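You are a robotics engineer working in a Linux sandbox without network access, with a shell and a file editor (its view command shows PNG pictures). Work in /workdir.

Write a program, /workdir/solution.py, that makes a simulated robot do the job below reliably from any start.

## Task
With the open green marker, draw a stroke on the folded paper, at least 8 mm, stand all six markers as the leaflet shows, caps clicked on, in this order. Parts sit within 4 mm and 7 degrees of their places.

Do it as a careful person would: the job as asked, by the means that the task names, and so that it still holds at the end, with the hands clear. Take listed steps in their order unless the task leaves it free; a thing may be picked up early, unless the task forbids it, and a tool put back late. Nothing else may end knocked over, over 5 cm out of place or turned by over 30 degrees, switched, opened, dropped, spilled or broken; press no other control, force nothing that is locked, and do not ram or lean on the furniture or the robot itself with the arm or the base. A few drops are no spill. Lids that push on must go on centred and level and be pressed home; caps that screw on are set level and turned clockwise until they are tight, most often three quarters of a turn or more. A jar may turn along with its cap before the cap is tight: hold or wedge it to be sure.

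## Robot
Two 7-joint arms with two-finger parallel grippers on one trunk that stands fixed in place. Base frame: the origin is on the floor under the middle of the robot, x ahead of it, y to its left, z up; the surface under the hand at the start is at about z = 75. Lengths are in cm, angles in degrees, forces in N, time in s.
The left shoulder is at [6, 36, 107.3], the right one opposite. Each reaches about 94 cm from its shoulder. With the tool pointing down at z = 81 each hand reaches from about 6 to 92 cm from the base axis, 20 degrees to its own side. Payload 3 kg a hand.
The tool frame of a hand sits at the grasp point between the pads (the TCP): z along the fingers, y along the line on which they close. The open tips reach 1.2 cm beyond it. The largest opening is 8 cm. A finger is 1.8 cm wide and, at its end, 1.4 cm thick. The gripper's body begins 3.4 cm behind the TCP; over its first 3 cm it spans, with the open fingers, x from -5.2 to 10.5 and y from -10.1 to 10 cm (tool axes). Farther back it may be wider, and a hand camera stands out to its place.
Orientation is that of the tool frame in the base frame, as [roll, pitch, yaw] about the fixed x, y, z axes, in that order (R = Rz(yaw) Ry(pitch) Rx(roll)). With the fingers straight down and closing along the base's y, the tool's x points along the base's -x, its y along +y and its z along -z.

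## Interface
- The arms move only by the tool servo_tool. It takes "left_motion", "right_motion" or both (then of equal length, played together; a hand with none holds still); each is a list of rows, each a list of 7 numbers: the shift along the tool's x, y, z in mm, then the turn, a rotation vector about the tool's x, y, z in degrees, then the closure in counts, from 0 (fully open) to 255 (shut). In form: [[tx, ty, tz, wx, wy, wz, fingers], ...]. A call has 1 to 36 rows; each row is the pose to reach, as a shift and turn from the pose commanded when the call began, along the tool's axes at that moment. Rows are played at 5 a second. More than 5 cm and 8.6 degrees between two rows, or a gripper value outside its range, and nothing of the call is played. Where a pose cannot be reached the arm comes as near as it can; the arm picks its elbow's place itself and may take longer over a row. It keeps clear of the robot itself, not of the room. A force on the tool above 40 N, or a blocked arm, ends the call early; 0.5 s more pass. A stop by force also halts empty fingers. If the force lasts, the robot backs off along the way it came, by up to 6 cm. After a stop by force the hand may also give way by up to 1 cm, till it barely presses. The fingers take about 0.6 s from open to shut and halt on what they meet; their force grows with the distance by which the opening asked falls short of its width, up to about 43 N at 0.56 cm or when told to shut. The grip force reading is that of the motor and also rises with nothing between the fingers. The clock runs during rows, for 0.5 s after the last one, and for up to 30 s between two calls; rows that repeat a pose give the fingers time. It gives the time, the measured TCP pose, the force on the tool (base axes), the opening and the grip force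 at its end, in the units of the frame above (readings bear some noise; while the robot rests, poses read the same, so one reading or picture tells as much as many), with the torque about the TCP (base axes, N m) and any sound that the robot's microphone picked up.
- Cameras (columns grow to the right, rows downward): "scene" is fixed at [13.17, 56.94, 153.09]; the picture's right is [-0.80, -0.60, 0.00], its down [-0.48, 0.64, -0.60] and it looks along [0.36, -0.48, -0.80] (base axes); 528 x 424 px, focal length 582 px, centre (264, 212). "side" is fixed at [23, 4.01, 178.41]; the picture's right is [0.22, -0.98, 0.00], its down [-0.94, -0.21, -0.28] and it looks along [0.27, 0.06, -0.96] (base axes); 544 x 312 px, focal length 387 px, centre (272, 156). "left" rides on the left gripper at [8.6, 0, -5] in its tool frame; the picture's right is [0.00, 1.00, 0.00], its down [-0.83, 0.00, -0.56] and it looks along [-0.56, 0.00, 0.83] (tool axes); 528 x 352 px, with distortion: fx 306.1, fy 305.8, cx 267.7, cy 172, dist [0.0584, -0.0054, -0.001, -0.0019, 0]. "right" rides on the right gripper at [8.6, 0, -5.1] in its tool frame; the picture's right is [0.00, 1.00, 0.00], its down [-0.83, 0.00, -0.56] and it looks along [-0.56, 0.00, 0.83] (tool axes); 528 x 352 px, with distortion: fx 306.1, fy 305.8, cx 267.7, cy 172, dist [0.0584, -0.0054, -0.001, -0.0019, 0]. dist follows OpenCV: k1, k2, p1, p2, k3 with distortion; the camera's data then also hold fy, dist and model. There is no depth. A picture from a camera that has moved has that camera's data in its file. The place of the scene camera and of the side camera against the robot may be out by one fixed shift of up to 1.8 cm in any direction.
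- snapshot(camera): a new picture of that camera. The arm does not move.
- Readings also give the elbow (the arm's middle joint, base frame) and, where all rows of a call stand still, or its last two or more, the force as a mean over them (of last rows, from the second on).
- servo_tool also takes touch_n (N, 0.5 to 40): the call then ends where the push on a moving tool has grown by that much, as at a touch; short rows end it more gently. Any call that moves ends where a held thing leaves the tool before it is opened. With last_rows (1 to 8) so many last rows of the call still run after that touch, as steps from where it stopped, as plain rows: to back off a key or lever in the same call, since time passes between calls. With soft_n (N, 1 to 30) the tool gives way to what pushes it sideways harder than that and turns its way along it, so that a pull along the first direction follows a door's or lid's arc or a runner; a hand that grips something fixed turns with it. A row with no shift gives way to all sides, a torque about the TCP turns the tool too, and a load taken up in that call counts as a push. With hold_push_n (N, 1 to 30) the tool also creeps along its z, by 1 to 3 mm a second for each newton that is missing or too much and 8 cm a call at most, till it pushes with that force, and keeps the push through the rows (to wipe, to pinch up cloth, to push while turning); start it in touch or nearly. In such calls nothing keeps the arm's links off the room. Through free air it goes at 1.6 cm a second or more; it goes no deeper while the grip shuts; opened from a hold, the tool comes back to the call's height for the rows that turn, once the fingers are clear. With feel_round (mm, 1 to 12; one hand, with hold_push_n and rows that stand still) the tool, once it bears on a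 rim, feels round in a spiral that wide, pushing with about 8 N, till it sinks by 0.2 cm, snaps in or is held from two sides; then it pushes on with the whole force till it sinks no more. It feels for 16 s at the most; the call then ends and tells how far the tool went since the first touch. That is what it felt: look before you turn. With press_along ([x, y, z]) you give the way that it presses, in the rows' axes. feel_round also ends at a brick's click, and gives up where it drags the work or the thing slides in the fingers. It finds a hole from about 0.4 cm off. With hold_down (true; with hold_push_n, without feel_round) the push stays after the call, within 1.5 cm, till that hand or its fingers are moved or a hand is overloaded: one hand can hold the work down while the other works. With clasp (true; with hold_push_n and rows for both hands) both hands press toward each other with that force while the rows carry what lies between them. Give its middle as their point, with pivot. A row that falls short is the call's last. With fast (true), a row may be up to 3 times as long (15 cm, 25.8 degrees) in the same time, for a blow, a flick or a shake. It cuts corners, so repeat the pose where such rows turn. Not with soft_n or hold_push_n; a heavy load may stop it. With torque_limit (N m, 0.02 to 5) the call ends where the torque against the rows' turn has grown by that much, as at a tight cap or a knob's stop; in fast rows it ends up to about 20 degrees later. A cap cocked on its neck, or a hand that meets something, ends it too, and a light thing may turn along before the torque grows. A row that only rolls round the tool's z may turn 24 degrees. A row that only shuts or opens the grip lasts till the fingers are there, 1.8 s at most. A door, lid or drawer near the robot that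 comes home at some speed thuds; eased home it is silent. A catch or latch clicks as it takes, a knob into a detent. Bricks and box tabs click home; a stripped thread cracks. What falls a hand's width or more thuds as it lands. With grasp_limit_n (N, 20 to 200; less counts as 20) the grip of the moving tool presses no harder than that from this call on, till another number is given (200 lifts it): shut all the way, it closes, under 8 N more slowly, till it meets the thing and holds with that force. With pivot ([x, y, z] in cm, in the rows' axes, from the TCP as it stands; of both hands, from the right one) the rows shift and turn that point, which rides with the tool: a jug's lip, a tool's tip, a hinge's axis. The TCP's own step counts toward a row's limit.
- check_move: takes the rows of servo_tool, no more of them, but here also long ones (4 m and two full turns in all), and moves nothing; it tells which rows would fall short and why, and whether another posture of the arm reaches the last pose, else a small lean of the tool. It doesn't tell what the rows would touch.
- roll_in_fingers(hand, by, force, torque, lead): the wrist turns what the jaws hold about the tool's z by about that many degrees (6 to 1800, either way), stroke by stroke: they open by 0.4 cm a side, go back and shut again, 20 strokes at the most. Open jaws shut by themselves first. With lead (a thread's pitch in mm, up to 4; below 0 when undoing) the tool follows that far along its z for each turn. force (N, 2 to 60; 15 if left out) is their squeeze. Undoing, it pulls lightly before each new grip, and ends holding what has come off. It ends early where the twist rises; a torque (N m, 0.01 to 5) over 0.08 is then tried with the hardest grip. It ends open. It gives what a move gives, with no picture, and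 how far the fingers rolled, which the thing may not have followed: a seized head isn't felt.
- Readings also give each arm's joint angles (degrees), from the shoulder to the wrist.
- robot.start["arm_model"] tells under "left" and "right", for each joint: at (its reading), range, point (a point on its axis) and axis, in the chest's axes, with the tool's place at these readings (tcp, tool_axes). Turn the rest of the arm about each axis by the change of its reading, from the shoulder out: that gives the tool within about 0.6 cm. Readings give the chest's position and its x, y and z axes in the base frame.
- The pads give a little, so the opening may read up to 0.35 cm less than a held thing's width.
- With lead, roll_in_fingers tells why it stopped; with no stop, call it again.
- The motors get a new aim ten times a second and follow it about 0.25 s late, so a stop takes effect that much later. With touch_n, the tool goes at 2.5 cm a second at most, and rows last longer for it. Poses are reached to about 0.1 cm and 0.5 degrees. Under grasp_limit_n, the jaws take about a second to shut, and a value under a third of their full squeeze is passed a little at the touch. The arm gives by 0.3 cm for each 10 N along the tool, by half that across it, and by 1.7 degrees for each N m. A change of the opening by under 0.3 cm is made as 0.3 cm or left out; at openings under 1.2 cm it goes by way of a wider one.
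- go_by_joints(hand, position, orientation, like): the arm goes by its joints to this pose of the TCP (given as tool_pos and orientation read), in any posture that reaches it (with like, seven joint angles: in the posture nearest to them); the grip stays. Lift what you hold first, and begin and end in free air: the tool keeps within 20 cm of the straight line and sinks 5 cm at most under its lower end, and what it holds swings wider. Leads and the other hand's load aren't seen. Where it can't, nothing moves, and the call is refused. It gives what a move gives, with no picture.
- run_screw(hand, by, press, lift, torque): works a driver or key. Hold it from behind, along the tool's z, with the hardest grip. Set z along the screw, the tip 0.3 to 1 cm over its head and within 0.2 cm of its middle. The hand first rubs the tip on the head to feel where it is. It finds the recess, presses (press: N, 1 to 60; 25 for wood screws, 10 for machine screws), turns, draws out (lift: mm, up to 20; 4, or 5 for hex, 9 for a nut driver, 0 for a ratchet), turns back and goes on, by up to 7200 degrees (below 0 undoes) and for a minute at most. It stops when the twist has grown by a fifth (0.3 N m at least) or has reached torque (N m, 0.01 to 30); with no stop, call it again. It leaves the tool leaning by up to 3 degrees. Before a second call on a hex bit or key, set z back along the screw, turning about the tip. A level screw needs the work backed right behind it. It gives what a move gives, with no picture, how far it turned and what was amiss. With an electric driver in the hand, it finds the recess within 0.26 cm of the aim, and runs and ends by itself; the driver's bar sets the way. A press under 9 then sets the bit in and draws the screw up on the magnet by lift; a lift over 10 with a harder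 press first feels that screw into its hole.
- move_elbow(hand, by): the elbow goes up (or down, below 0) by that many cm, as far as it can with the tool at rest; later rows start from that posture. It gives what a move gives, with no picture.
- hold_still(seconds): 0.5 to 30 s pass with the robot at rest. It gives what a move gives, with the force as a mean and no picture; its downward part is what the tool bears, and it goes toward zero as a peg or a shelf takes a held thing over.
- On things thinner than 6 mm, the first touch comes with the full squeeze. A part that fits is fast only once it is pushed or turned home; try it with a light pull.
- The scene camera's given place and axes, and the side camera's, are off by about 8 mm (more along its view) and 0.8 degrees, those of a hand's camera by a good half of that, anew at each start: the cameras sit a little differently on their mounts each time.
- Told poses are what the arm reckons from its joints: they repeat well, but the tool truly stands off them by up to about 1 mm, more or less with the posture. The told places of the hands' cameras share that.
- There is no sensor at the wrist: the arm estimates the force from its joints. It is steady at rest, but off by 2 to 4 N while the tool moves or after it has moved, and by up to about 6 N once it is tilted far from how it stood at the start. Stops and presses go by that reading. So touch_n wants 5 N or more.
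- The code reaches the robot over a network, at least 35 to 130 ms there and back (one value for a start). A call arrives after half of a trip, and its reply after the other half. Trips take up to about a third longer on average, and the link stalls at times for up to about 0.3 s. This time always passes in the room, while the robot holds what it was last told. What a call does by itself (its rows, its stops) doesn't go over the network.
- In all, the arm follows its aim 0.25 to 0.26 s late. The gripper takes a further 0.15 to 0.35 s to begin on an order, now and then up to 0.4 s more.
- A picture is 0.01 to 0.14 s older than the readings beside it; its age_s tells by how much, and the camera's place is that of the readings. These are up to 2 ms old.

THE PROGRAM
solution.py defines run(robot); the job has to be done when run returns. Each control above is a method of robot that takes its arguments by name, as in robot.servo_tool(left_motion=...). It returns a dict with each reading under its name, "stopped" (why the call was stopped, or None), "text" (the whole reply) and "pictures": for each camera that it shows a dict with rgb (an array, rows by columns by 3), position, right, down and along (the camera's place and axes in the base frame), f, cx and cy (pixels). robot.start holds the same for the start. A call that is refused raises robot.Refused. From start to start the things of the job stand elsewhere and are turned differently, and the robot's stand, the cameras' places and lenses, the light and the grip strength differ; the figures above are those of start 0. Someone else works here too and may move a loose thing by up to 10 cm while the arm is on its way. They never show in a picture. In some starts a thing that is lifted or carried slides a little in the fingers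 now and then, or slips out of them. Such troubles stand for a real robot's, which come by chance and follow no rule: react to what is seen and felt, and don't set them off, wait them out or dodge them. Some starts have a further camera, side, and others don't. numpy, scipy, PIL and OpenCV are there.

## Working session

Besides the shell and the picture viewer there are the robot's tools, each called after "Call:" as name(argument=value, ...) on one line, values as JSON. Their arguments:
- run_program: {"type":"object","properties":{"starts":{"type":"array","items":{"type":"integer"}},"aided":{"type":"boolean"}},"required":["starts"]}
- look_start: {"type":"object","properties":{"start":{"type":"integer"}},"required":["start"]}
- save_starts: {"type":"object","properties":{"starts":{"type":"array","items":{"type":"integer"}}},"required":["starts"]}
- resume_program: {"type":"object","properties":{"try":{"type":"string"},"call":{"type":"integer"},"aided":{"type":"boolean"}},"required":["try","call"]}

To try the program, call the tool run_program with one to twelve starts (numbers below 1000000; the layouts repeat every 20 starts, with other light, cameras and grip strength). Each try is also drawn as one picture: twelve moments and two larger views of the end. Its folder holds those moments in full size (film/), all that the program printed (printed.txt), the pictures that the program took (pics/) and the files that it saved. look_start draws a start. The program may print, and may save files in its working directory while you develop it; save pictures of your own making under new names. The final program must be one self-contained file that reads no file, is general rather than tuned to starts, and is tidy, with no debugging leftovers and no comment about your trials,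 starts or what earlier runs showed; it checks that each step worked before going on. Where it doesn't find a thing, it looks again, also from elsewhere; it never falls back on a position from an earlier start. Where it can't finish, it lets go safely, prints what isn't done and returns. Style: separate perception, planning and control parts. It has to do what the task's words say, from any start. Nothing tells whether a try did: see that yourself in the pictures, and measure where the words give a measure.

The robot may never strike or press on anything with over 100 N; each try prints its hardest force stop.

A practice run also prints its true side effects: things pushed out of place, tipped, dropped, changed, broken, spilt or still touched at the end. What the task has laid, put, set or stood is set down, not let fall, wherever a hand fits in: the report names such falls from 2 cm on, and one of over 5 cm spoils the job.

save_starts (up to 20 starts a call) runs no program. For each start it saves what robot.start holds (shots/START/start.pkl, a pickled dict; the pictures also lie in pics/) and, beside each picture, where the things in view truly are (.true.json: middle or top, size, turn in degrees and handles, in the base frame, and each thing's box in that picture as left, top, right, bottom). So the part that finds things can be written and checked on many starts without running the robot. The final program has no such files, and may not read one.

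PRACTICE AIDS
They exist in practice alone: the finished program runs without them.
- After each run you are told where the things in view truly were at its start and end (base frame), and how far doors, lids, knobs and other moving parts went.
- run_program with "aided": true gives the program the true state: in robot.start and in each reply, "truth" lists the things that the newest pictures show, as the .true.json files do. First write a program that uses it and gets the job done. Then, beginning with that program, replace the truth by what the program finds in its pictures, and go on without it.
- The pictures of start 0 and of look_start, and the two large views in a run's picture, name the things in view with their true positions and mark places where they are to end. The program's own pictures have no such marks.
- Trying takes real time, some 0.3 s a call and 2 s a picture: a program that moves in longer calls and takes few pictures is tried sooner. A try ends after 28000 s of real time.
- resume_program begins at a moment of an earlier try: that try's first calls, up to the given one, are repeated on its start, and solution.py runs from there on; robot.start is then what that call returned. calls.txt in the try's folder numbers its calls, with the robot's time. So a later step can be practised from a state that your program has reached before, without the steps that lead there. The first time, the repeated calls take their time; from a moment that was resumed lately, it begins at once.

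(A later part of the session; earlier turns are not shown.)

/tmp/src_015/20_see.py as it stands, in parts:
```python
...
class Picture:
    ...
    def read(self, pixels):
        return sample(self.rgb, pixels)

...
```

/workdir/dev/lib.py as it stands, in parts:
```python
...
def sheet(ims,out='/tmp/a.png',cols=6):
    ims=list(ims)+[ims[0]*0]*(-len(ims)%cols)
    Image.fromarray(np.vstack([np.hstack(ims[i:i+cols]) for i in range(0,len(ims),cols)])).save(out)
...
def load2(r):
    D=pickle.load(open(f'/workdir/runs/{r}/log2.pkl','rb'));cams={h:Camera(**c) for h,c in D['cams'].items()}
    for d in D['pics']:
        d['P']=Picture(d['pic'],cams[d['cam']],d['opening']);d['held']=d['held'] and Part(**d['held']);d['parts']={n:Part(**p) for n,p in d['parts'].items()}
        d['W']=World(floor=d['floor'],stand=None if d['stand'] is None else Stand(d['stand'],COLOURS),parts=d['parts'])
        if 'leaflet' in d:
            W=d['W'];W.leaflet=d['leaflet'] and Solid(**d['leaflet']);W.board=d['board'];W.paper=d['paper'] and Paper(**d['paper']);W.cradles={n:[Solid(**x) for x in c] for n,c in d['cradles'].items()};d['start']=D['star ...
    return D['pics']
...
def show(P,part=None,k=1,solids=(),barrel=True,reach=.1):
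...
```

Call:
run_program(starts=[24,33,40,42,45,47,51,58], aided=true)

```text
start 24: the program ran to its end; ended at 1287 s after 787 calls; force stops 0; side effects: none; picture: runs/018_start24/film.png
truly, at the start (base frame, cm): open green marker middle [57.4, 17.0, 77.5], turned -90.0 degrees; folded paper middle [57.0, -3.9, 76.0], its own corners [[50.7, -0.3, 75.9], [50.7, -7.4, 76.1], [63.1, -7.7, 76.1], [63.1, -0.1, 75.9]], 40% lying open; open black marker middle [57.4, 22.5, 77.5], turned -90.0 degrees; open blue marker middle [57.4, -36.0, 77.5], turned -90.0 degrees; open red marker middle [57.4, -30.5, 77.5], turned -90.0 degrees; open orange marker middle [57.4, 28.0, 77.5], turned -90.0 degrees; capped purple marker middle [57.7, -25.0, 77.5], turned -90.0 degrees; loose black cap middle [68.3, -28.9, 76.7], turned -82.0 degrees; loose blue cap middle [69.5, 20.2, 76.7], turned 47.0 degrees; loose red cap middle [70.4, 12.4, 76.7], turned -21.0 degrees; loose green cap middle [66.6, -34.0, 76.7], turned -83.0 degrees; loose orange cap middle [75.6, -39.0, 76.7], turned -21.0 degrees; marker stand middle [73.0, -4.0, 78.0], turned -90.0 degrees; trying board middle [64.0, -4.0, 76.3], turned -90.0 degrees; marker stand leaflet middle [95.4, 7.5, 88.3], turned -84.0 degrees; small whiteboard middle [83.5, 50.0, 75.4], turned -87.0 degrees
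truly, at the end (base frame, cm): open green marker middle [73.6, -6.3, 84.0], turned -90.0 degrees; folded paper middle [57.0, -3.9, 76.0], its own corners [[50.7, -0.3, 75.9], [50.7, -7.4, 76.1], [63.1, -7.7, 76.1], [63.1, 0.0, 75.9]], 40% lying open; open black marker middle [73.6, 7.2, 84.0], turned 113.0 degrees; open blue marker middle [73.5, 2.7, 84.0], turned -90.0 degrees; open red marker middle [73.7, -1.8, 84.0], turned -90.0 degrees; open orange marker middle [73.5, -10.7, 84.0], turned -90.0 degrees; capped purple marker middle [73.6, -15.2, 84.3], turned 10.0 degrees; loose black cap middle [73.6, 7.2, 89.9], turned 147.0 degrees; loose blue cap middle [73.5, 2.7, 89.9], turned -168.0 degrees; loose red cap middle [73.7, -1.8, 89.9], turned -163.0 degrees; loose green cap middle [73.6, -6.3, 89.9], turned 163.0 degrees; loose orange cap middle [73.5, -10.7, 89.9], turned 147.0 degrees
truly, parts that move: left cabinet drawer slides from 0 (shut) to 330 (open) mm: 0 at the start, 0 to 0 on the way, 0 at the end
Setback: the paper is no longer where it was
Setback: fault
Setback: the orange marker is no longer where it was
Setback: fault
Setback: fault
The stroke is drawn and all six markers stand capped.

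start 33: the program ran to its end; ended at 340 s after 234 calls; force stops 0; side effects: tm green on the floor; picture: runs/018_start33/film.png
truly, at the start (base frame, cm): open green marker middle [42.4, 17.0, 77.5], turned -90.0 degrees; folded paper middle [42.0, -3.9, 76.0], its own corners [[35.7, -0.3, 75.9], [35.7, -7.4, 76.1], [48.1, -7.7, 76.1], [48.1, 0.0, 75.9]], 40% lying open; open black marker middle [42.4, 22.5, 77.5], turned -90.0 degrees; open blue marker middle [42.4, -36.0, 77.5], turned -90.0 degrees; open red marker middle [42.4, -30.5, 77.5], turned -90.0 degrees; open orange marker middle [42.4, 28.0, 77.5], turned -90.0 degrees; capped purple marker middle [42.7, -25.0, 77.5], turned -90.0 degrees; loose black cap middle [58.1, -21.5, 76.7], turned -69.0 degrees; loose blue cap middle [59.0, 25.0, 76.7], turned -82.0 degrees; loose red cap middle [56.0, 21.1, 76.7], turned 35.0 degrees; loose green cap middle [60.0, -30.5, 76.7], turned -42.0 degrees; loose orange cap middle [53.9, -38.9, 76.7], turned -1.0 degrees; marker stand middle [58.0, -4.0, 78.0], turned -90.0 degrees; trying board middle [49.0, -4.0, 76.3], turned -90.0 degrees
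truly, at the end (base frame, cm): open green marker middle [-6.9, 104.6, 0.8], turned -78.0 degrees; folded paper middle [42.0, -3.9, 76.0], its own corners [[35.7, -0.3, 75.9], [35.7, -7.4, 76.1], [48.1, -7.7, 76.1], [48.1, 0.0, 75.9]], 40% lying open; open black marker middle [42.4, 22.5, 77.5], turned -90.0 degrees; open blue marker middle [42.4, -36.0, 77.5], turned -90.0 degrees; open red marker middle [42.4, -30.5, 77.5], turned -90.0 degrees; open orange marker middle [42.4, 28.0, 77.5], turned -90.0 degrees; capped purple marker middle [42.7, -25.0, 77.5], turned -90.0 degrees; loose black cap middle [58.1, -21.5, 76.7], turned -69.0 degrees; loose blue cap middle [59.0, 25.0, 76.7], turned -82.0 degrees; loose red cap middle [56.1, 21.1, 76.7], turned 35.0 degrees; loose green cap middle [60.0, -30.5, 76.7], turned -42.0 degrees; loose orange cap middle [53.9, -38.9, 76.7], turned -1.0 degrees
Setback: fault
Setback: the green marker is no longer where it was
Setback: there is no way to the green marker
Setback: there is no way to the green marker
Setback: there is no way to the green marker
Setback: there is no way to the green marker
Setback: there is no way to the green marker
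Setback: fault
Not done: the stroke, the markers, the caps

start 40: the program ran to its end; ended at 1483 s after 897 calls; force stops 0; side effects: none; picture: runs/018_start40/film.png
truly, at the start (base frame, cm): open green marker middle [42.4, 22.0, 77.5], turned -90.0 degrees; folded paper middle [42.0, 1.1, 76.0], its own corners [[35.7, 4.7, 75.9], [35.7, -2.4, 76.1], [48.1, -2.7, 76.1], [48.1, 5.0, 75.9]], 40% lying open; open black marker middle [42.4, 27.5, 77.5], turned -90.0 degrees; open blue marker middle [42.4, -31.0, 77.5], turned -90.0 degrees; open red marker middle [42.4, -25.5, 77.5], turned -90.0 degrees; open orange marker middle [42.4, 33.0, 77.5], turned -90.0 degrees; capped purple marker middle [42.7, -20.0, 77.5], turned -90.0 degrees; loose black cap middle [59.3, -20.7, 76.7], turned 59.0 degrees; loose blue cap middle [60.9, 27.9, 76.7], turned 30.0 degrees; loose red cap middle [59.3, 22.3, 76.7], turned -40.0 degrees; loose green cap middle [57.0, -25.5, 77.6], turned -90.0 degrees; loose orange cap middle [59.2, -28.6, 76.7], turned 79.0 degrees; marker stand middle [58.0, 1.0, 78.0], turned -90.0 degrees; trying board middle [49.0, 1.0, 76.3], turned -90.0 degrees; marker stand leaflet middle [84.1, 10.4, 88.3], turned -94.0 degrees; small whiteboard middle [68.5, 55.0, 75.4], turned -87.0 degrees
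truly, at the end (base frame, cm): open green marker middle [58.4, -1.0, 84.0], turned 23.0 degrees; folded paper middle [41.6, 1.2, 76.0], its own corners [[35.2, 4.7, 75.9], [35.4, -2.4, 76.1], [47.8, -2.5, 76.1], [47.6, 5.2, 75.9]], 39% lying open; open black marker middle [58.3, 12.5, 84.0], turned -90.0 degrees; open blue marker middle [58.2, 8.0, 84.0], turned 46.0 degrees; open red marker middle [58.2, 3.5, 84.0], turned -90.0 degrees; open orange marker middle [58.3, -5.5, 84.0], turned -87.0 degrees; capped purple marker middle [58.4, -10.0, 84.3], turned -90.0 degrees; loose black cap middle [58.3, 12.5, 89.9], turned -163.0 degrees; loose blue cap middle [58.2, 8.0, 89.9], turned 157.0 degrees; loose red cap middle [58.2, 3.5, 89.9], turned 142.0 degrees; loose green cap middle [58.4, -1.0, 89.9], turned -59.0 degrees; loose orange cap middle [58.3, -5.5, 89.9], turned -174.0 degrees
truly, parts that move: top desk drawer slides from 0 (shut) to 340 (open) mm: 0 at the start, 0 to 0 on the way, 0 at the end
Setback: the paper is no longer where it was
Setback: fault
Setback: fault
Setback: the orange marker is no longer where it was
Setback: fault
The stroke is drawn and all six markers stand capped.

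start 42: the program ran to its end; ended at 1591 s after 960 calls; force stops 0; side effects: none; picture: runs/018_start42/film.png
truly, at the start (base frame, cm): open green marker middle [42.4, 17.0, 77.5], turned -90.0 degrees; folded paper middle [42.0, -3.9, 76.0], its own corners [[35.7, -0.3, 75.9], [35.7, -7.4, 76.1], [48.1, -7.7, 76.1], [48.1, 0.0, 75.9]], 40% lying open; open black marker middle [42.4, 22.5, 77.5], turned -90.0 degrees; open blue marker middle [42.4, -36.0, 77.5], turned -90.0 degrees; open red marker middle [42.4, -30.5, 77.5], turned -90.0 degrees; open orange marker middle [42.4, 28.0, 77.5], turned -90.0 degrees; capped purple marker middle [42.7, -25.0, 77.5], turned -90.0 degrees; loose black cap middle [51.3, -20.1, 76.7], turned -2.0 degrees; loose blue cap middle [61.1, 24.4, 76.7], turned -20.0 degrees; loose red cap middle [54.8, 16.1, 76.7], turned -14.0 degrees; loose green cap middle [59.6, -31.9, 76.7], turned 13.0 degrees; loose orange cap middle [47.8, -39.6, 76.7], turned -84.0 degrees; marker stand middle [58.0, -4.0, 78.0], turned -90.0 degrees; trying board middle [49.0, -4.0, 76.3], turned -90.0 degrees; marker stand leaflet middle [78.6, 4.0, 88.3], turned -84.0 degrees; small whiteboard middle [68.5, 50.0, 75.4], turned -87.0 degrees
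truly, at the end (base frame, cm): open green marker middle [58.7, -6.3, 84.0], turned -90.0 degrees; folded paper middle [42.0, -3.9, 76.0], its own corners [[35.7, -0.3, 75.9], [35.7, -7.4, 76.1], [48.1, -7.8, 76.1], [48.1, -0.1, 75.9]], 39% lying open; open black marker middle [58.7, 7.3, 84.0], turned -90.0 degrees; open blue marker middle [58.6, 2.8, 84.0], turned -90.0 degrees; open red marker middle [58.7, -1.8, 84.0], turned -135.0 degrees; open orange marker middle [58.6, -10.8, 84.0], turned -90.0 degrees; capped purple marker middle [58.6, -15.3, 84.3], turned -90.0 degrees; loose black cap middle [58.7, 7.3, 89.9], turned -165.0 degrees; loose blue cap middle [58.6, 2.8, 89.9], turned -166.0 degrees; loose red cap middle [58.7, -1.8, 89.9], turned 165.0 degrees; loose green cap middle [58.7, -6.3, 89.9], turned 167.0 degrees; loose orange cap middle [58.6, -10.8, 89.9], turned -165.0 degrees
truly, parts that move: top desk drawer slides from 0 (shut) to 340 (open) mm: 0 at the start, 0 to 0 on the way, 0 at the end; left cabinet drawer slides from 0 (shut) to 330 (open) mm: 0 at the start, 0 to 0 on the way, 0 at the end
Setback: there is no room to draw with the marker held like this
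Setback: fault
Setback: fault
Setback: the red marker is no longer where it was
Setback: fault
The stroke is drawn and all six markers stand capped.

start 45: the program ran to its end; ended at 1257 s after 794 calls; force stops 0; side effects: none; picture: runs/018_start45/film.png
truly, at the start (base frame, cm): open green marker middle [52.4, 22.0, 77.5], turned -90.0 degrees; folded paper middle [52.0, 1.1, 76.0], its own corners [[45.7, 4.7, 75.9], [45.7, -2.4, 76.1], [58.1, -2.7, 76.1], [58.1, 5.0, 75.9]], 40% lying open; open black marker middle [52.4, 27.5, 77.5], turned -90.0 degrees; open blue marker middle [52.4, -31.0, 77.5], turned -90.0 degrees; open red marker middle [52.4, -25.5, 77.5], turned -90.0 degrees; open orange marker middle [52.4, 33.0, 77.5], turned -90.0 degrees; capped purple marker middle [52.7, -20.0, 77.5], turned -90.0 degrees; loose black cap middle [67.3, -18.2, 76.7], turned 1.0 degrees; loose blue cap middle [67.0, 30.5, 77.6], turned -90.0 degrees; loose red cap middle [71.2, 24.1, 76.7], turned -72.0 degrees; loose green cap middle [67.0, -25.5, 77.6], turned -90.0 degrees; loose orange cap middle [62.3, -29.1, 76.7], turned 40.0 degrees; marker stand middle [68.0, 1.0, 78.0], turned -90.0 degrees; trying board middle [59.0, 1.0, 76.3], turned -90.0 degrees
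truly, at the end (base frame, cm): open green marker middle [68.7, -1.3, 84.0], turned -76.0 degrees; folded paper middle [51.7, 1.2, 76.0], its own corners [[45.3, 4.7, 75.9], [45.5, -2.4, 76.1], [57.9, -2.5, 76.1], [57.7, 5.1, 75.9]], 39% lying open; open black marker middle [68.6, 12.3, 84.0], turned -84.0 degrees; open blue marker middle [68.7, 7.7, 84.0], turned -90.0 degrees; open red marker middle [68.7, 3.3, 84.0], turned -90.0 degrees; open orange marker middle [68.7, -5.7, 84.0], turned -90.0 degrees; capped purple marker middle [68.6, -10.2, 84.3], turned -91.0 degrees; loose black cap middle [68.6, 12.3, 89.9], turned 163.0 degrees; loose blue cap middle [68.7, 7.7, 89.9], turned -120.0 degrees; loose red cap middle [68.7, 3.3, 89.9], turned 163.0 degrees; loose green cap middle [68.7, -1.3, 89.9], turned -61.0 degrees; loose orange cap middle [68.7, -5.7, 89.9], turned -136.0 degrees
truly, parts that move: top desk drawer slides from 0 (shut) to 340 (open) mm: 0 at the start, 0 to 0 on the way, 0 at the end
Setback: the paper is no longer where it was
Setback: fault
Setback: fault
Setback: fault
Setback: the blue cap is no longer where it was
The stroke is drawn and all six markers stand capped.

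start 47: the program ran to its end; ended at 1404 s after 855 calls; force stops 0; side effects: none; picture: runs/018_start47/film.png
truly, at the start (base frame, cm): open green marker middle [52.4, 27.0, 77.5], turned -90.0 degrees; folded paper middle [52.0, 6.1, 76.0], its own corners [[45.7, 9.7, 75.9], [45.7, 2.6, 76.1], [58.1, 2.3, 76.1], [58.1, 10.0, 75.9]], 40% lying open; open black marker middle [52.4, 32.5, 77.5], turned -90.0 degrees; open blue marker middle [52.4, -26.0, 77.5], turned -90.0 degrees; open red marker middle [52.4, -20.5, 77.5], turned -90.0 degrees; open orange marker middle [52.4, 38.0, 77.5], turned -90.0 degrees; capped purple marker middle [52.7, -15.0, 77.5], turned -90.0 degrees; loose black cap middle [59.3, -9.8, 76.7], turned -17.0 degrees; loose blue cap middle [71.1, 34.1, 76.7], turned -81.0 degrees; loose red cap middle [70.2, 24.8, 76.7], turned -48.0 degrees; loose green cap middle [63.8, -20.4, 76.7], turned 20.0 degrees; loose orange cap middle [67.4, -23.1, 76.7], turned 8.0 degrees; marker stand middle [68.0, 6.0, 78.0], turned -90.0 degrees; trying board middle [59.0, 6.0, 76.3], turned -90.0 degrees
truly, at the end (base frame, cm): open green marker middle [68.6, 3.7, 84.0], turned -87.0 degrees; folded paper middle [52.6, 6.6, 76.0], its own corners [[46.3, 10.2, 75.9], [46.4, 3.1, 76.1], [58.8, 2.8, 76.1], [58.7, 10.5, 75.9]], 39% lying open; open black marker middle [68.7, 17.2, 84.0], turned -90.0 degrees; open blue marker middle [68.6, 12.7, 84.0], turned -90.0 degrees; open red marker middle [68.6, 8.2, 84.0], turned 39.0 degrees; open orange marker middle [68.6, -0.8, 84.0], turned -90.0 degrees; capped purple marker middle [68.7, -5.3, 84.3], turned -90.0 degrees; loose black cap middle [68.7, 17.2,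 89.9], turned 166.0 degrees; loose blue cap middle [68.6, 12.7, 89.9], turned -129.0 degrees; loose red cap middle [68.6, 8.2, 89.9], turned 171.0 degrees; loose green cap middle [68.6, 3.7, 89.9], turned -165.0 degrees; loose orange cap middle [68.6, -0.8, 89.9], turned 168.0 degrees
truly, parts that move: top desk drawer slides from 0 (shut) to 340 (open) mm: 0 at the start, 0 to 0 on the way, 0 at the end
Setback: the green marker is no longer where it was
Setback: the paper is no longer where it was
Setback: fault
Setback: fault
Setback: fault
The stroke is drawn and all six markers stand capped.

start 51: the program ran to its end; ended at 1637 s after 961 calls; force stops 0; side effects: none; picture: runs/018_start51/film.png
truly, at the start (base frame, cm): open green marker middle [57.4, 17.0, 77.5], turned -90.0 degrees; folded paper middle [57.0, -3.9, 76.0], its own corners [[50.7, -0.3, 75.9], [50.7, -7.4, 76.1], [63.1, -7.7, 76.1], [63.1, 0.0, 75.9]], 40% lying open; open black marker middle [57.4, 22.5, 77.5], turned -90.0 degrees; open blue marker middle [57.4, -36.0, 77.5], turned -90.0 degrees; open red marker middle [57.4, -30.5, 77.5], turned -90.0 degrees; open orange marker middle [57.4, 28.0, 77.5], turned -90.0 degrees; capped purple marker middle [57.8, -25.0, 77.5], turned -90.0 degrees; loose black cap middle [74.9, -20.6, 76.7], turned 79.0 degrees; loose blue cap middle [72.3, 27.5, 76.7], turned -37.0 degrees; loose red cap middle [75.8, 22.8, 76.7], turned -44.0 degrees; loose green cap middle [66.8, -31.4, 76.7], turned -43.0 degrees; loose orange cap middle [74.6, -37.6, 76.7], turned -19.0 degrees; trying board middle [64.0, -4.0, 76.3], turned -90.0 degrees; marker stand middle [73.0, -4.0, 78.0], turned -90.0 degrees
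truly, at the end (base frame, cm): open green marker middle [73.6, -6.3, 84.0], turned -67.0 degrees; folded paper middle [57.0, -3.8, 76.0], its own corners [[50.7, -0.1, 75.9], [50.7, -7.3, 76.1], [63.1, -7.7, 76.1], [63.1, 0.0, 75.9]], 39% lying open; open black marker middle [73.7, 7.3, 84.0], turned -87.0 degrees; open blue marker middle [73.7, 2.7, 84.0], turned -90.0 degrees; open red marker middle [73.6, -1.7, 84.0], turned -90.0 degrees; open orange marker middle [73.6, -10.7, 84.0], turned -90.0 degrees; capped purple marker middle [73.6, -15.3, 84.3], turned -113.0 degrees; loose black cap middle [73.7, 7.3, 89.9], turned 132.0 degrees; loose blue cap middle [73.7, 2.7, 89.9], turned -165.0 degrees; loose red cap middle [73.6, -1.7, 89.9], turned -167.0 degrees; loose green cap middle [73.6, -6.3, 89.9], turned -165.0 degrees; loose orange cap middle [73.6, -10.7, 89.9], turned -165.0 degrees
truly, parts that move: top desk drawer slides from 0 (shut) to 340 (open) mm: 0 at the start, 0 to 0 on the way, 0 at the end
Setback: fault
Setback: the paper is no longer where it was
Setback: fault
Setback: fault
Setback: the left hand met something on its way
Setback: the marker left no stroke
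The stroke is drawn and all six markers stand capped.

start 58: the program ran to its end; ended at 2367 s after 1448 calls; force stops 1, the hardest at 115 N; side effects: none; picture: runs/018_start58/film.png
truly, at the start (base frame, cm): open green marker middle [42.4, 17.0, 77.5], turned -90.0 degrees; folded paper middle [42.0, -3.9, 76.0], its own corners [[35.7, -0.3, 75.9], [35.7, -7.4, 76.1], [48.1, -7.7, 76.1], [48.1, 0.0, 75.9]], 40% lying open; open black marker middle [42.4, 22.5, 77.5], turned -90.0 degrees; open blue marker middle [42.4, -36.0, 77.5], turned -90.0 degrees; open red marker middle [42.4, -30.5, 77.5], turned -90.0 degrees; open orange marker middle [42.4, 28.0, 77.5], turned -90.0 degrees; capped purple marker middle [42.7, -25.0, 77.5], turned -90.0 degrees; loose black cap middle [51.5, -18.9, 76.7], turned -72.0 degrees; loose blue cap middle [60.1, 24.3, 76.7], turned 45.0 degrees; loose red cap middle [58.0, 15.6, 76.7], turned 35.0 degrees; loose green cap middle [55.1, -31.6, 76.7], turned 68.0 degrees; loose orange cap middle [51.8, -37.2, 76.7], turned -63.0 degrees; marker stand leaflet middle [81.9, 9.5, 88.3], turned -107.0 degrees; marker stand middle [58.0, -4.0, 78.0], turned -90.0 degrees; trying board middle [49.0, -4.0, 76.3], turned -90.0 degrees; marker cap middle [98.3, -41.9, 86.9], turned 130.0 degrees
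truly, at the end (base frame, cm): open green marker middle [58.6, -6.2, 84.0], turned -86.0 degrees; folded paper middle [41.8, -3.9, 76.0], its own corners [[35.4, -0.4, 75.9], [35.5, -7.5, 76.1], [47.9, -7.7, 76.1], [47.8, 0.0, 75.9]], 39% lying open; open black marker middle [58.6, 7.2, 84.0], turned -90.0 degrees; open blue marker middle [58.7, 2.7, 84.0], turned -90.0 degrees; open red marker middle [58.7, -1.7, 84.0], turned -90.0 degrees; open orange marker middle [58.6, -10.8, 84.0], turned -90.0 degrees; capped purple marker middle [55.1, -22.2, 77.7], turned -139.0 degrees; loose black cap middle [51.4, -18.8, 76.7], turned -72.0 degrees; loose blue cap middle [58.7, 2.7, 89.9], turned -165.0 degrees; loose red cap middle [58.7, -1.7, 89.9], turned -165.0 degrees; loose green cap middle [58.6, -6.2, 89.9], turned 166.0 degrees; loose orange cap middle [58.6, -10.8, 89.9], turned -169.0 degrees
truly, parts that move: left cabinet drawer slides from 0 (shut) to 330 (open) mm: 0 at the start, 0 to 0 on the way, 0 at the end; plus key slides from 0 (shut) to 2 (open) mm: -0 at the start, -0 to -0 on the way, -0 at the end; minus key slides from 0 (shut) to 2 (open) mm: -0 at the start, -0 to -0 on the way, -0 at the end; times key slides from 0 (shut) to 2 (open) mm: -0 at the start, -0 to -0 on the way, -0 at the end; divide key slides from 0 (shut) to 2 (open) mm: -0 at the start, -0 to -0 on the way, -0 at the end; equals key slides from 0 (shut) to 2 (open) mm: -0 at the start, -0 to -0 on the way, -0 at the end
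Setback: fault
Setback: the green marker is no longer where it was
Setback: fault
Setback: fault
Setback: the purple marker did not go into its place
Setback: the purple marker did not go into its place
Setback: the purple marker did not go into its place
Setback: the purple marker did not go into its place
Setback: the purple marker did not go into its place
Setback: the purple marker did not go into its place
Setback: the black cap was not found
Setback: there is no room to grip the black cap
Setback: the black cap was not found
Setback: the black cap was not found
Setback: the black cap was not found
Setback: the black cap was not found
Setback: the arm was stopped on its way
Setback: there is no room to grip the black cap
Not done: the purple marker, the purple cap, the black cap
```

```bash
cd /workdir && python3 dev/rep.py 018_start58 | cut -c1-230 | head -30; grep -n -e "purple" -e " in (" runs/018_start58/debug.txt | cut -c1-215 | sed -n 6,52p
```

```text
== 018_start58 303 end real 2747.61
 stroke ['2.08'] loose .91 .89 .89 1.00 .94 .96 .87 .95 .83 .93 .92 .97 .54 .72 .36 .80 .54 .61 .24 .18 .79 .46 .66 .47 .34 .34 .37 .46 .36 .69 .31 .34 .56 | pre .88 .13 .88 .84 .90 .92 .54 .85 .85 .98 .97 1.00
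 standing .99 .99 1.00 .99 .92 .99 .83 .99 .81 .99 .96 1.00 .88 1.00 .80 .84 .84 | slid 
 hollow -1.5 -1.9 1.5 4.6 1.5 1.5 5.2 1.5 1.5 4.0 1.5 1.5 0.6 0.3 1.5 1.5 -3.4 1.5 0.6 1.5 1.5 1.2 -0.3 -1.5 1.5 -1.4 1.5 1.5 1.5 1.1 1.5
 heard thud:- snap:22.2 snap:23.4 snap:16.8 snap:14. | in 0.03 0.03 0.08 0.02 0.01 2.87 2.31* 2.41* 2.20* 2.29* 2.41 2.42* 2.26* 2.30* 2.34* 2.28 2.35* 2.22* 2.25* 2.30* 2.33 2.32* 2.33* 2.31* 2.27* 2.33 2.23* 2.20* 2.24* 2.41* 2.
     95  134.6 p25 FAULT paper [ 6.17 -3.33  0.  ]
     98  141.6 p25 FAULT drop <green marker [41.8  -2.82 82.66] [0.946, 0.003, -0.324]>
     99  143.8 p25   .. servo_tool heard: thud
    100  145.4 p25 SETBACK draw fault
    112  165.1 p28 FAULT part green marker [-2.55 -0.07  0.  ]
    116  174.3 p29 SETBACK take the green marker is no longer where it was
    383  649.0 p83 FAULT drop <purple marker [ 44.63 -15.21  89.49] [0.003, 0.002, 1.0]>
    385  652.6 p83 SETBACK bring fault
    387  655.8 p83 FAULT drop <purple marker [ 44.62 -15.22  89.48] [0.003, 0.002, 1.0]>
    389  659.5 p83 SETBACK bring fault
    439  731.6 p91 SETBACK stand_marker the purple marker did not go into its place
    492  809.2 p99 SETBACK stand_marker the purple marker did not go into its place
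    494  813.3 p99 FAULT stand [-2.12  1.69  0.  ]
    560  915.7 p112 SETBACK stand_marker the purple marker did not go into its place
    609  989.1 p120 SETBACK stand_marker the purple marker did not go into its place
    659 1064.1 p128 SETBACK stand_marker the purple marker did not go into its place
    712 1142.0 p136 SETBACK stand_marker the purple marker did not go into its place
   1016 1628.1 p199 SETBACK find the black cap was not found
   1047 1680.1 p206 SETBACK make_room there is no room to grip the black cap
   1134 1830.2 p228 SETBACK find the black cap was not found
   1198 1942.0 p243 SETBACK find the black cap was not found
   1286 2092.1 p263 SETBACK find the black cap was not found
   1356 2210.9 p279 SETBACK find the black cap was not found
   1398 2287.8 p289   .. go_by_joints stopped (right hand): the force on the tool passed its limit at 115 N (the readings are from after the stop); the commanded pose is now the measured one
   1398 2287.8 p289 SETBACK swing_to the arm was stopped on its way
168: 356  604.0 p78 > stand_marker purple
169: 356  604.0 p78 > find purple marker
171: 367  619.2 p81 inspect <purple marker [ 42.71 -25.03  77.24] [1.0, -0.005, 0.016]> -> <purple marker [ 42.7  -25.05  77.46] [1.0, -0.007, 0.006]> err [-0.   -0.05 -0.04] tilt 89.7/90 yaw -0/0.0
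172: 367  619.2 p81 > take <purple marker [ 42.7  -25.05  77.46] [1.0, -0.007, 0.006]> right G(<purple marker [-0.25  0.    0.02] [0.996, -0.0, -0.087]> open 3.3 cost 0.2)
173: 371  628.1 p82 pre purple marker [0.06 0.01 0.07] 0.85
174: 376  636.7 p82 gripped <purple marker [-0.27 -0.    0.01] [0.996, -0.0, -0.086]> 1.48
176: 379  639.8 p83   own <purple marker [-0.13 -0.01 -0.  ] [0.995, 0.002, -0.097]> 0.09 False
177: 379  639.8 p83 hold purple marker [-0.27 -0.    0.01] lean 4.9 side -0.0 w 1.48 err [ 0.   -0.04  0.02] tilt 89.7/90 yaw -0/0.0
179: 383  649.0 p83 FAULT drop <purple marker [ 44.63 -15.21  89.49] [0.003, 0.002, 1.0]>
181: 386  654.2 p83 > stand_marker purple
183: 387  655.8 p83 FAULT drop <purple marker [ 44.62 -15.22  89.48] [0.003, 0.002, 1.0]>
185: 390  661.1 p83 > stand_marker purple
188: 393  663.9 p84   own <purple marker [-0.52  0.01  0.03] [0.998, 0.0, -0.067]> 0.17 False
189: 393  663.9 p84 hold purple marker [-0.27 -0.    0.01] lean 4.9 side -0.0 w 1.55 err [ 0.01 -0.02  6.37] tilt 0.3/0 yaw 22/-1.0
191: 396  669.2 p85   side <purple marker [-0.46 -0.   -0.01] [0.999, 0.0, -0.052]>
192: 396  669.2 p85 hold purple marker [-0.27 -0.    0.01] lean 4.9 side -0.0 w 1.55 err [ 0.21 -0.02  6.27] tilt 0.3/2 yaw 22/-3.0
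195: 403  679.7 p86   own <purple marker [-1.27  0.03  0.1 ] [0.997, 0.001, -0.074]> 0.88 False
196: 403  679.7 p86 hold purple marker [-0.27 -0.    0.01] lean 4.9 side -0.0 w 1.59 err [ 3.4  -0.12  5.39] tilt 0.2/30 yaw 101/-6.0
200: 406  685.2 p86 in (0 0 0) 2.87 [0.15 0.04 2.8 ] [-0.7 -1.5  0.4]
202: 409  687.7 p87   own <purple marker [-0.79  0.06  0.06] [0.994, 0.002, -0.107]> 0.54 False
203: 409  687.7 p87 hold purple marker [-0.27 -0.    0.01] lean 4.9 side -0.0 w 1.59 err [ 3.86 -0.07  5.08] tilt 0.4/36 yaw -133/-6.0
208: 415  698.1 p87 in (-0.17 0 0) 2.31 [-0.17  0.05  2.33] [-1.1 -1.8  6.3]
210: 418  700.8 p88   own <purple marker [-0.65  0.05  0.05] [0.993, 0.001, -0.116]> 0.44 False
211: 418  700.8 p88 hold purple marker [-0.27 -0.    0.01] lean 4.9 side -0.0 w 1.59 err [ 4.12 -0.14  4.87] tilt 0.4/39 yaw -123/-5.0
214: 424  710.5 p88 in (0.17 0 0) 2.41 [ 0.28 -0.04  2.36] [-1.2 -2.4  5.3]
216: 427  713.5 p89   own <purple marker [-0.67  0.05  0.05] [0.994, 0.002, -0.109]> 0.44 False
217: 427  713.5 p89 hold purple marker [-0.27 -0.    0.01] lean 4.9 side -0.0 w 1.59 err [ 4.15 -0.02  4.89] tilt 0.5/39 yaw 153/-5.0
220: 430  719.9 p89 in (0 0.17 0) 2.20 [0.03 0.26 2.26] [-1.5 -2.1  4.9]
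222: 433  722.5 p90   own <purple marker [-0.66  0.05  0.05] [0.994, 0.002, -0.108]> 0.43 False
223: 433  722.5 p90 hold purple marker [-0.27 -0.    0.01] lean 4.9 side -0.0 w 1.59 err [ 4.12 -0.07  4.86] tilt 0.8/39 yaw 149/-5.0
226: 436  729.0 p90 in (0 -0.17 0) 2.29 [ 0.06 -0.19  2.34] [-3.5 -2.3  3.4]
228: 439  731.6 p91   own <purple marker [-0.69  0.05  0.05] [0.994, 0.002, -0.105]> 0.45 False
229: 439  731.6 p91 hold purple marker [-0.27 -0.    0.01] lean 4.9 side -0.0 w 1.59 err [ 4.16 -0.13  4.87] tilt 0.2/40 yaw -95/-5.0
230: 439  731.6 p91 SETBACK stand_marker the purple marker did not go into its place
231: 441  735.9 p91 > stand_marker purple
234: 445  742.0 p92   own <purple marker [-0.91  0.05  0.07] [0.997, 0.001, -0.083]> 0.58 False
235: 445  742.0 p92 hold purple marker [-0.27 -0.    0.01] lean 4.9 side -0.0 w 1.59 err [ 4.19 -0.03  4.83] tilt 0.3/40 yaw -10/-5.0
237: 448  746.9 p93   side <purple marker [-0.27 -0.    0.01] [0.996, -0.0, -0.086]>
238: 448  746.9 p93 hold purple marker [-0.27 -0.    0.01] lean 4.9 side -0.0 w 1.59 err [ 4.19 -0.03  4.83] tilt 0.3/40 yaw -10/-5.0
241: 455  757.5 p94   own <purple marker [-0.67  0.05  0.05] [0.994, 0.001, -0.106]> 0.43 False
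242: 455  757.5 p94 hold purple marker [-0.27 -0.    0.01] lean 4.9 side -0.0 w 1.59 err [ 4.13 -0.06  4.93] tilt 0.5/39 yaw 151/-5.0
245: 457  762.2 p94 in (0 0 0) 2.41 [ 0.12 -0.09  2.36] [-3.5 -4.   5.1]
247: 460  764.9 p95   own <purple marker [-0.64  0.05  0.05] [0.994, 0.001, -0.108]> 0.41 False
248: 460  764.9 p95 hold purple marker [-0.27 -0.    0.01] lean 4.9 side -0.0 w 1.59 err [ 4.13 -0.08  4.92] tilt 0.5/39 yaw -169/-5.0
251: 466  774.3 p95 in (-0.17 0 0) 2.42 [-0.15 -0.03  2.35] [ 0.6 -2.7  4.9]
253: 469  777.0 p96   own <purple marker [-0.7   0.05  0.05] [0.995, 0.002, -0.102]> 0.44 False
254: 469  777.0 p96 hold purple marker [-0.27 -0.    0.01] lean 4.9 side -0.0 w 1.59 err [ 4.16 -0.06  4.86] tilt 0.2/39 yaw -166/-5.0
```

View /workdir/runs/018_start58/film.png

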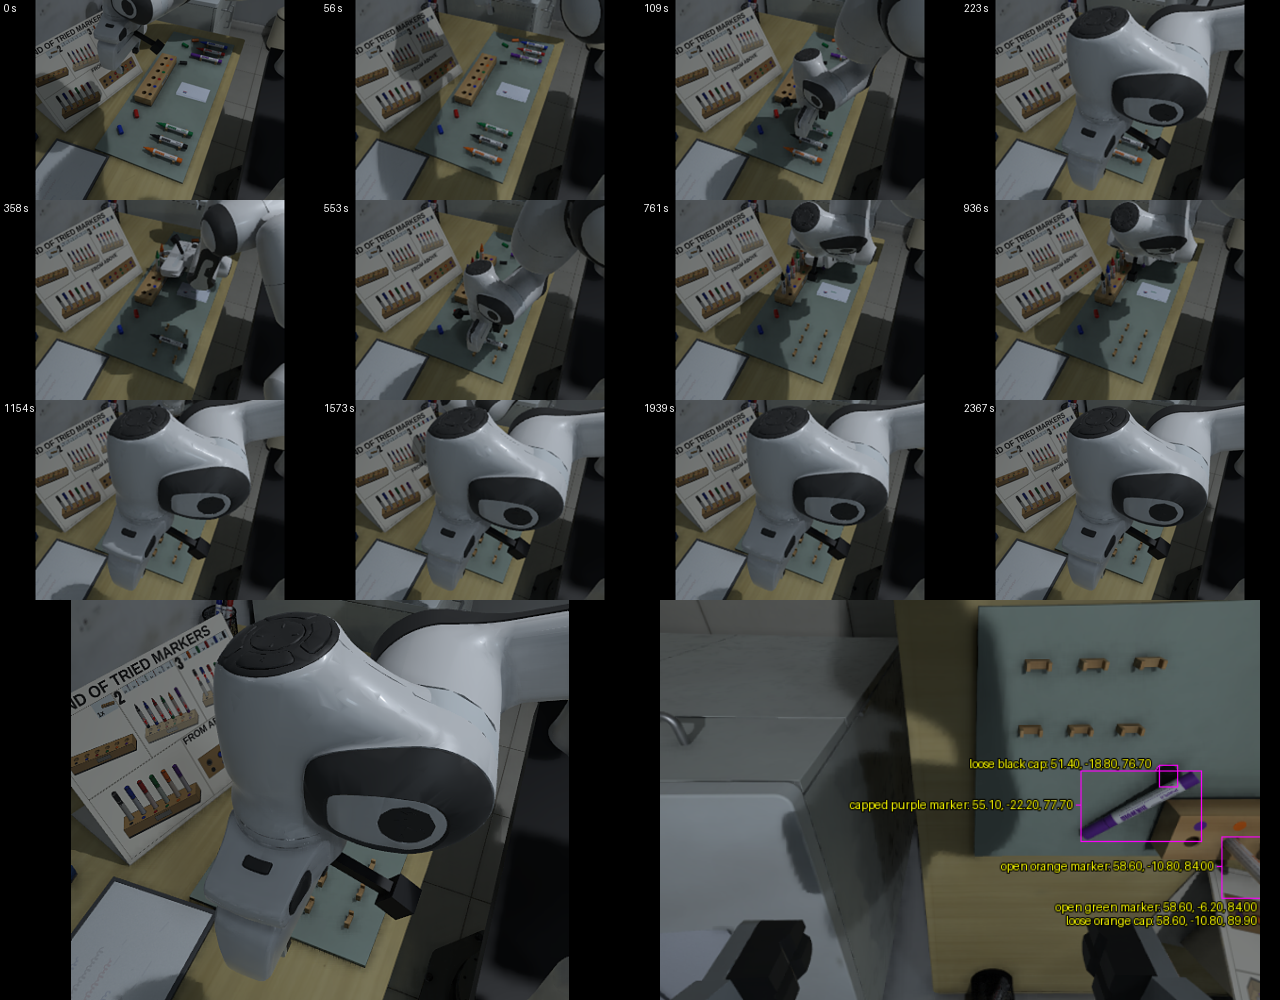

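```bash
cd /workdir && awk '$1>=1356' runs/018_start58/debug.txt | grep -v -e hollow -e fit_loose | cut -c1-230 | head -24; grep "inspect <black cap" runs/018_start58/debug.txt | cut -c1-140; cat > /tmp/a.py <<'E'
exec(open('/workdir/dev/lib.py').read())
L=load2('018_start58')
for i in range(286,292):print(i,L[i]['name'][-40:],L[i]['tool'][:3,3],L[i]['tool'][:3,2],L[i]['joints']['right'])
sheet([show(L[i]['P']) for i in (287,288,289,290,84,85)],cols=2)
E
python3 /tmp/a.py
```

```text
1356 2210.9 p279 SETBACK find the black cap was not found
1356 2210.9 p279 > put_cap black
1356 2210.9 p279 > find black cap
1379 2256.4 p284 inspect <black cap [ 51.76 -17.57  76.72] [-0.804, 0.595, 0.002]> -> None None
1389 2272.2 p287 inspect <black cap [ 53.56 -17.77  77.59] [-0.004, 0.001, 1.0]> -> None None
1398 2287.8 p289   .. go_by_joints stopped (right hand): the force on the tool passed its limit at 115 N (the readings are from after the stop); the commanded pose is now the measured one
1398 2287.8 p289 SETBACK swing_to the arm was stopped on its way
1398 2287.8 p289 > put_cap black
1398 2287.8 p289 > find black cap
1420 2316.8 p296 inspect <black cap [ 62.57 -17.36  77.69] [-0.033, 0.004, 0.999]> -> None None
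1432 2343.4 p299 inspect <black cap [ 52.92 -18.38  76.69] [-0.487, 0.873, 0.001]> -> <black cap [ 53.25 -19.35  76.82] [-0.629, 0.777, 0.001]> err [ 1.85 -0.55  0.12] tilt 89.9/90 yaw 129/18.0
1432 2343.4 p299 > make_room <black cap [ 53.25 -19.35  76.82] [-0.629, 0.777, 0.001]>
1432 2343.4 p299 SETBACK make_room there is no room to grip the black cap
1437 2354.5 p300     fit_standing 1.00
1437 2354.5 p300 standing True <blue marker [58.62  2.7  84.39] [0.004, -0.006, 1.0]> (58.70 2.70 84.00)
1441 2360.3 p301     fit_standing 0.80
1441 2360.3 p301 standing True <red marker [58.57 -1.77 84.39] [-0.003, -0.001, 1.0]> (58.70 -1.70 84.00)
1444 2362.5 p302     fit_standing 0.84
1444 2362.5 p302 standing True <green marker [58.54 -6.29 84.38] [-0.006, -0.005, 1.0]> (58.60 -6.20 84.00)
1447 2364.9 p303     fit_standing 0.84
1447 2364.9 p303 standing True <orange marker [ 58.52 -10.76  84.39] [-0.009, -0.003, 1.0]> (58.60 -10.80 84.00)
1448 2367.1 p303 end real 2747.61
 970 1560.8 p185 inspect <black cap [ 50.57 -19.18  77.65] [-0.039, -0.002, 0.999]> -> None None
 987 1586.4 p190 inspect <black cap [ 50.85 -19.49  77.5 ] [0.045, -0.029, 0.999]> -> None None
 994 1595.1 p192 inspect <black cap [ 62.59 -17.39  77.69] [-0.036, 0.005, 0.999]> -> None None
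1047 1680.1 p206 inspect <black cap [ 51.98 -17.55  77.58] [0.082, 0.053, 0.995]> -> <black cap [ 52.41 -18.41  76.02] [-0.685, 0.728, 0.001
1068 1722.9 p211 inspect <black cap [ 52.49 -18.3   76.69] [-0.806, 0.592, 0.003]> -> None None
1094 1768.1 p217 inspect <black cap [ 52.98 -18.42  76.73] [-0.452, 0.892, 0.002]> -> None None
1104 1782.4 p220 inspect <black cap [ 46.28 -49.7   76.72] [1.0, -0.016, -0.003]> -> None None
1113 1796.9 p222 inspect <black cap [ 51.72 -17.57  76.71] [-0.834, 0.552, 0.002]> -> None None
1153 1860.1 p233 inspect <black cap [ 51.79 -17.6   76.61] [-0.811, 0.586, 0.003]> -> None None
1189 1926.1 p241 inspect <black cap [ 62.77 -16.46  76.98] [-0.003, 1.0, 0.005]> -> None None
1227 1990.8 p249 inspect <black cap [ 52.25 -18.18  76.66] [-0.694, 0.72, 0.006]> -> None None
1248 2024.9 p253 inspect <black cap [ 53.46 -17.73  77.6 ] [0.005, -0.003, 1.0]> -> None None
1272 2067.0 p259 inspect <black cap [ 62.57 -17.42  77.69] [-0.031, 0.003, 1.0]> -> None None
1282 2082.4 p262 inspect <black cap [60.36 72.02 76.78] [-0.998, -0.066, -0.0]> -> None None
1296 2108.1 p266 inspect <black cap [72.61 35.42 76.69] [0.998, 0.059, 0.002]> -> None None
1318 2146.4 p270 inspect <black cap [ 51.75 -17.55  76.73] [-0.811, 0.586, 0.003]> -> None None
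1348 2196.9 p277 inspect <black cap [ 62.59 -17.42  77.68] [-0.034, 0.005, 0.999]> -> None None
1379 2256.4 p284 inspect <black cap [ 51.76 -17.57  76.72] [-0.804, 0.595, 0.002]> -> None None
1389 2272.2 p287 inspect <black cap [ 53.56 -17.77  77.59] [-0.004, 0.001, 1.0]> -> None None
1420 2316.8 p296 inspect <black cap [ 62.57 -17.36  77.69] [-0.033, 0.004, 0.999]> -> None None
1432 2343.4 p299 inspect <black cap [ 52.92 -18.38  76.69] [-0.487, 0.873, 0.001]> -> <black cap [ 53.25 -19.35  76.82] [-0.629, 0.777, 0.00
286 t/put_cap/fetch/_ffind/find/inspect/view [55.32 -6.73 95.91] [-0.11 -0.8  -0.59] [ 31.9  38.4  14.   83.9 -38.  106.  -29.6]
287 t/put_cap/fetch/_ffind/find/inspect/view [ 53.32 -20.95  98.78] [-0.04 -0.24 -0.97] [ 16.    1.1   5.3 129.2 -14.6  57.8 -52.1]
288 /put_cap/fetch/_ffind/find/overview/view [ 42.07  16.09 104.27] [-0.49 -0.   -0.87] [ -4.3 -41.   -8.8 154.3  -6.3  66.6  -8.6]
289 /put_cap/fetch/_ffind/find/overview/view [ 41.75 -24.21 104.21] [-0.49  0.   -0.87] [ 10.4 -10.    3.9 132.    7.6  86.5  11.8]
290 /put_cap/fetch/_ffind/find/overview/view [ 46.87 -49.54 104.89] [-0.49  0.   -0.87] [-12.4  -1.2  -2.5 121.   -7.1  88.6 -13. ]
291 /put_cap/fetch/_ffind/find/overview/view [ 52.62 -49.34 104.2 ] [-0.49  0.   -0.87] [-11.5   8.4  -1.8 109.8  -6.1  90.3 -11.9]
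```

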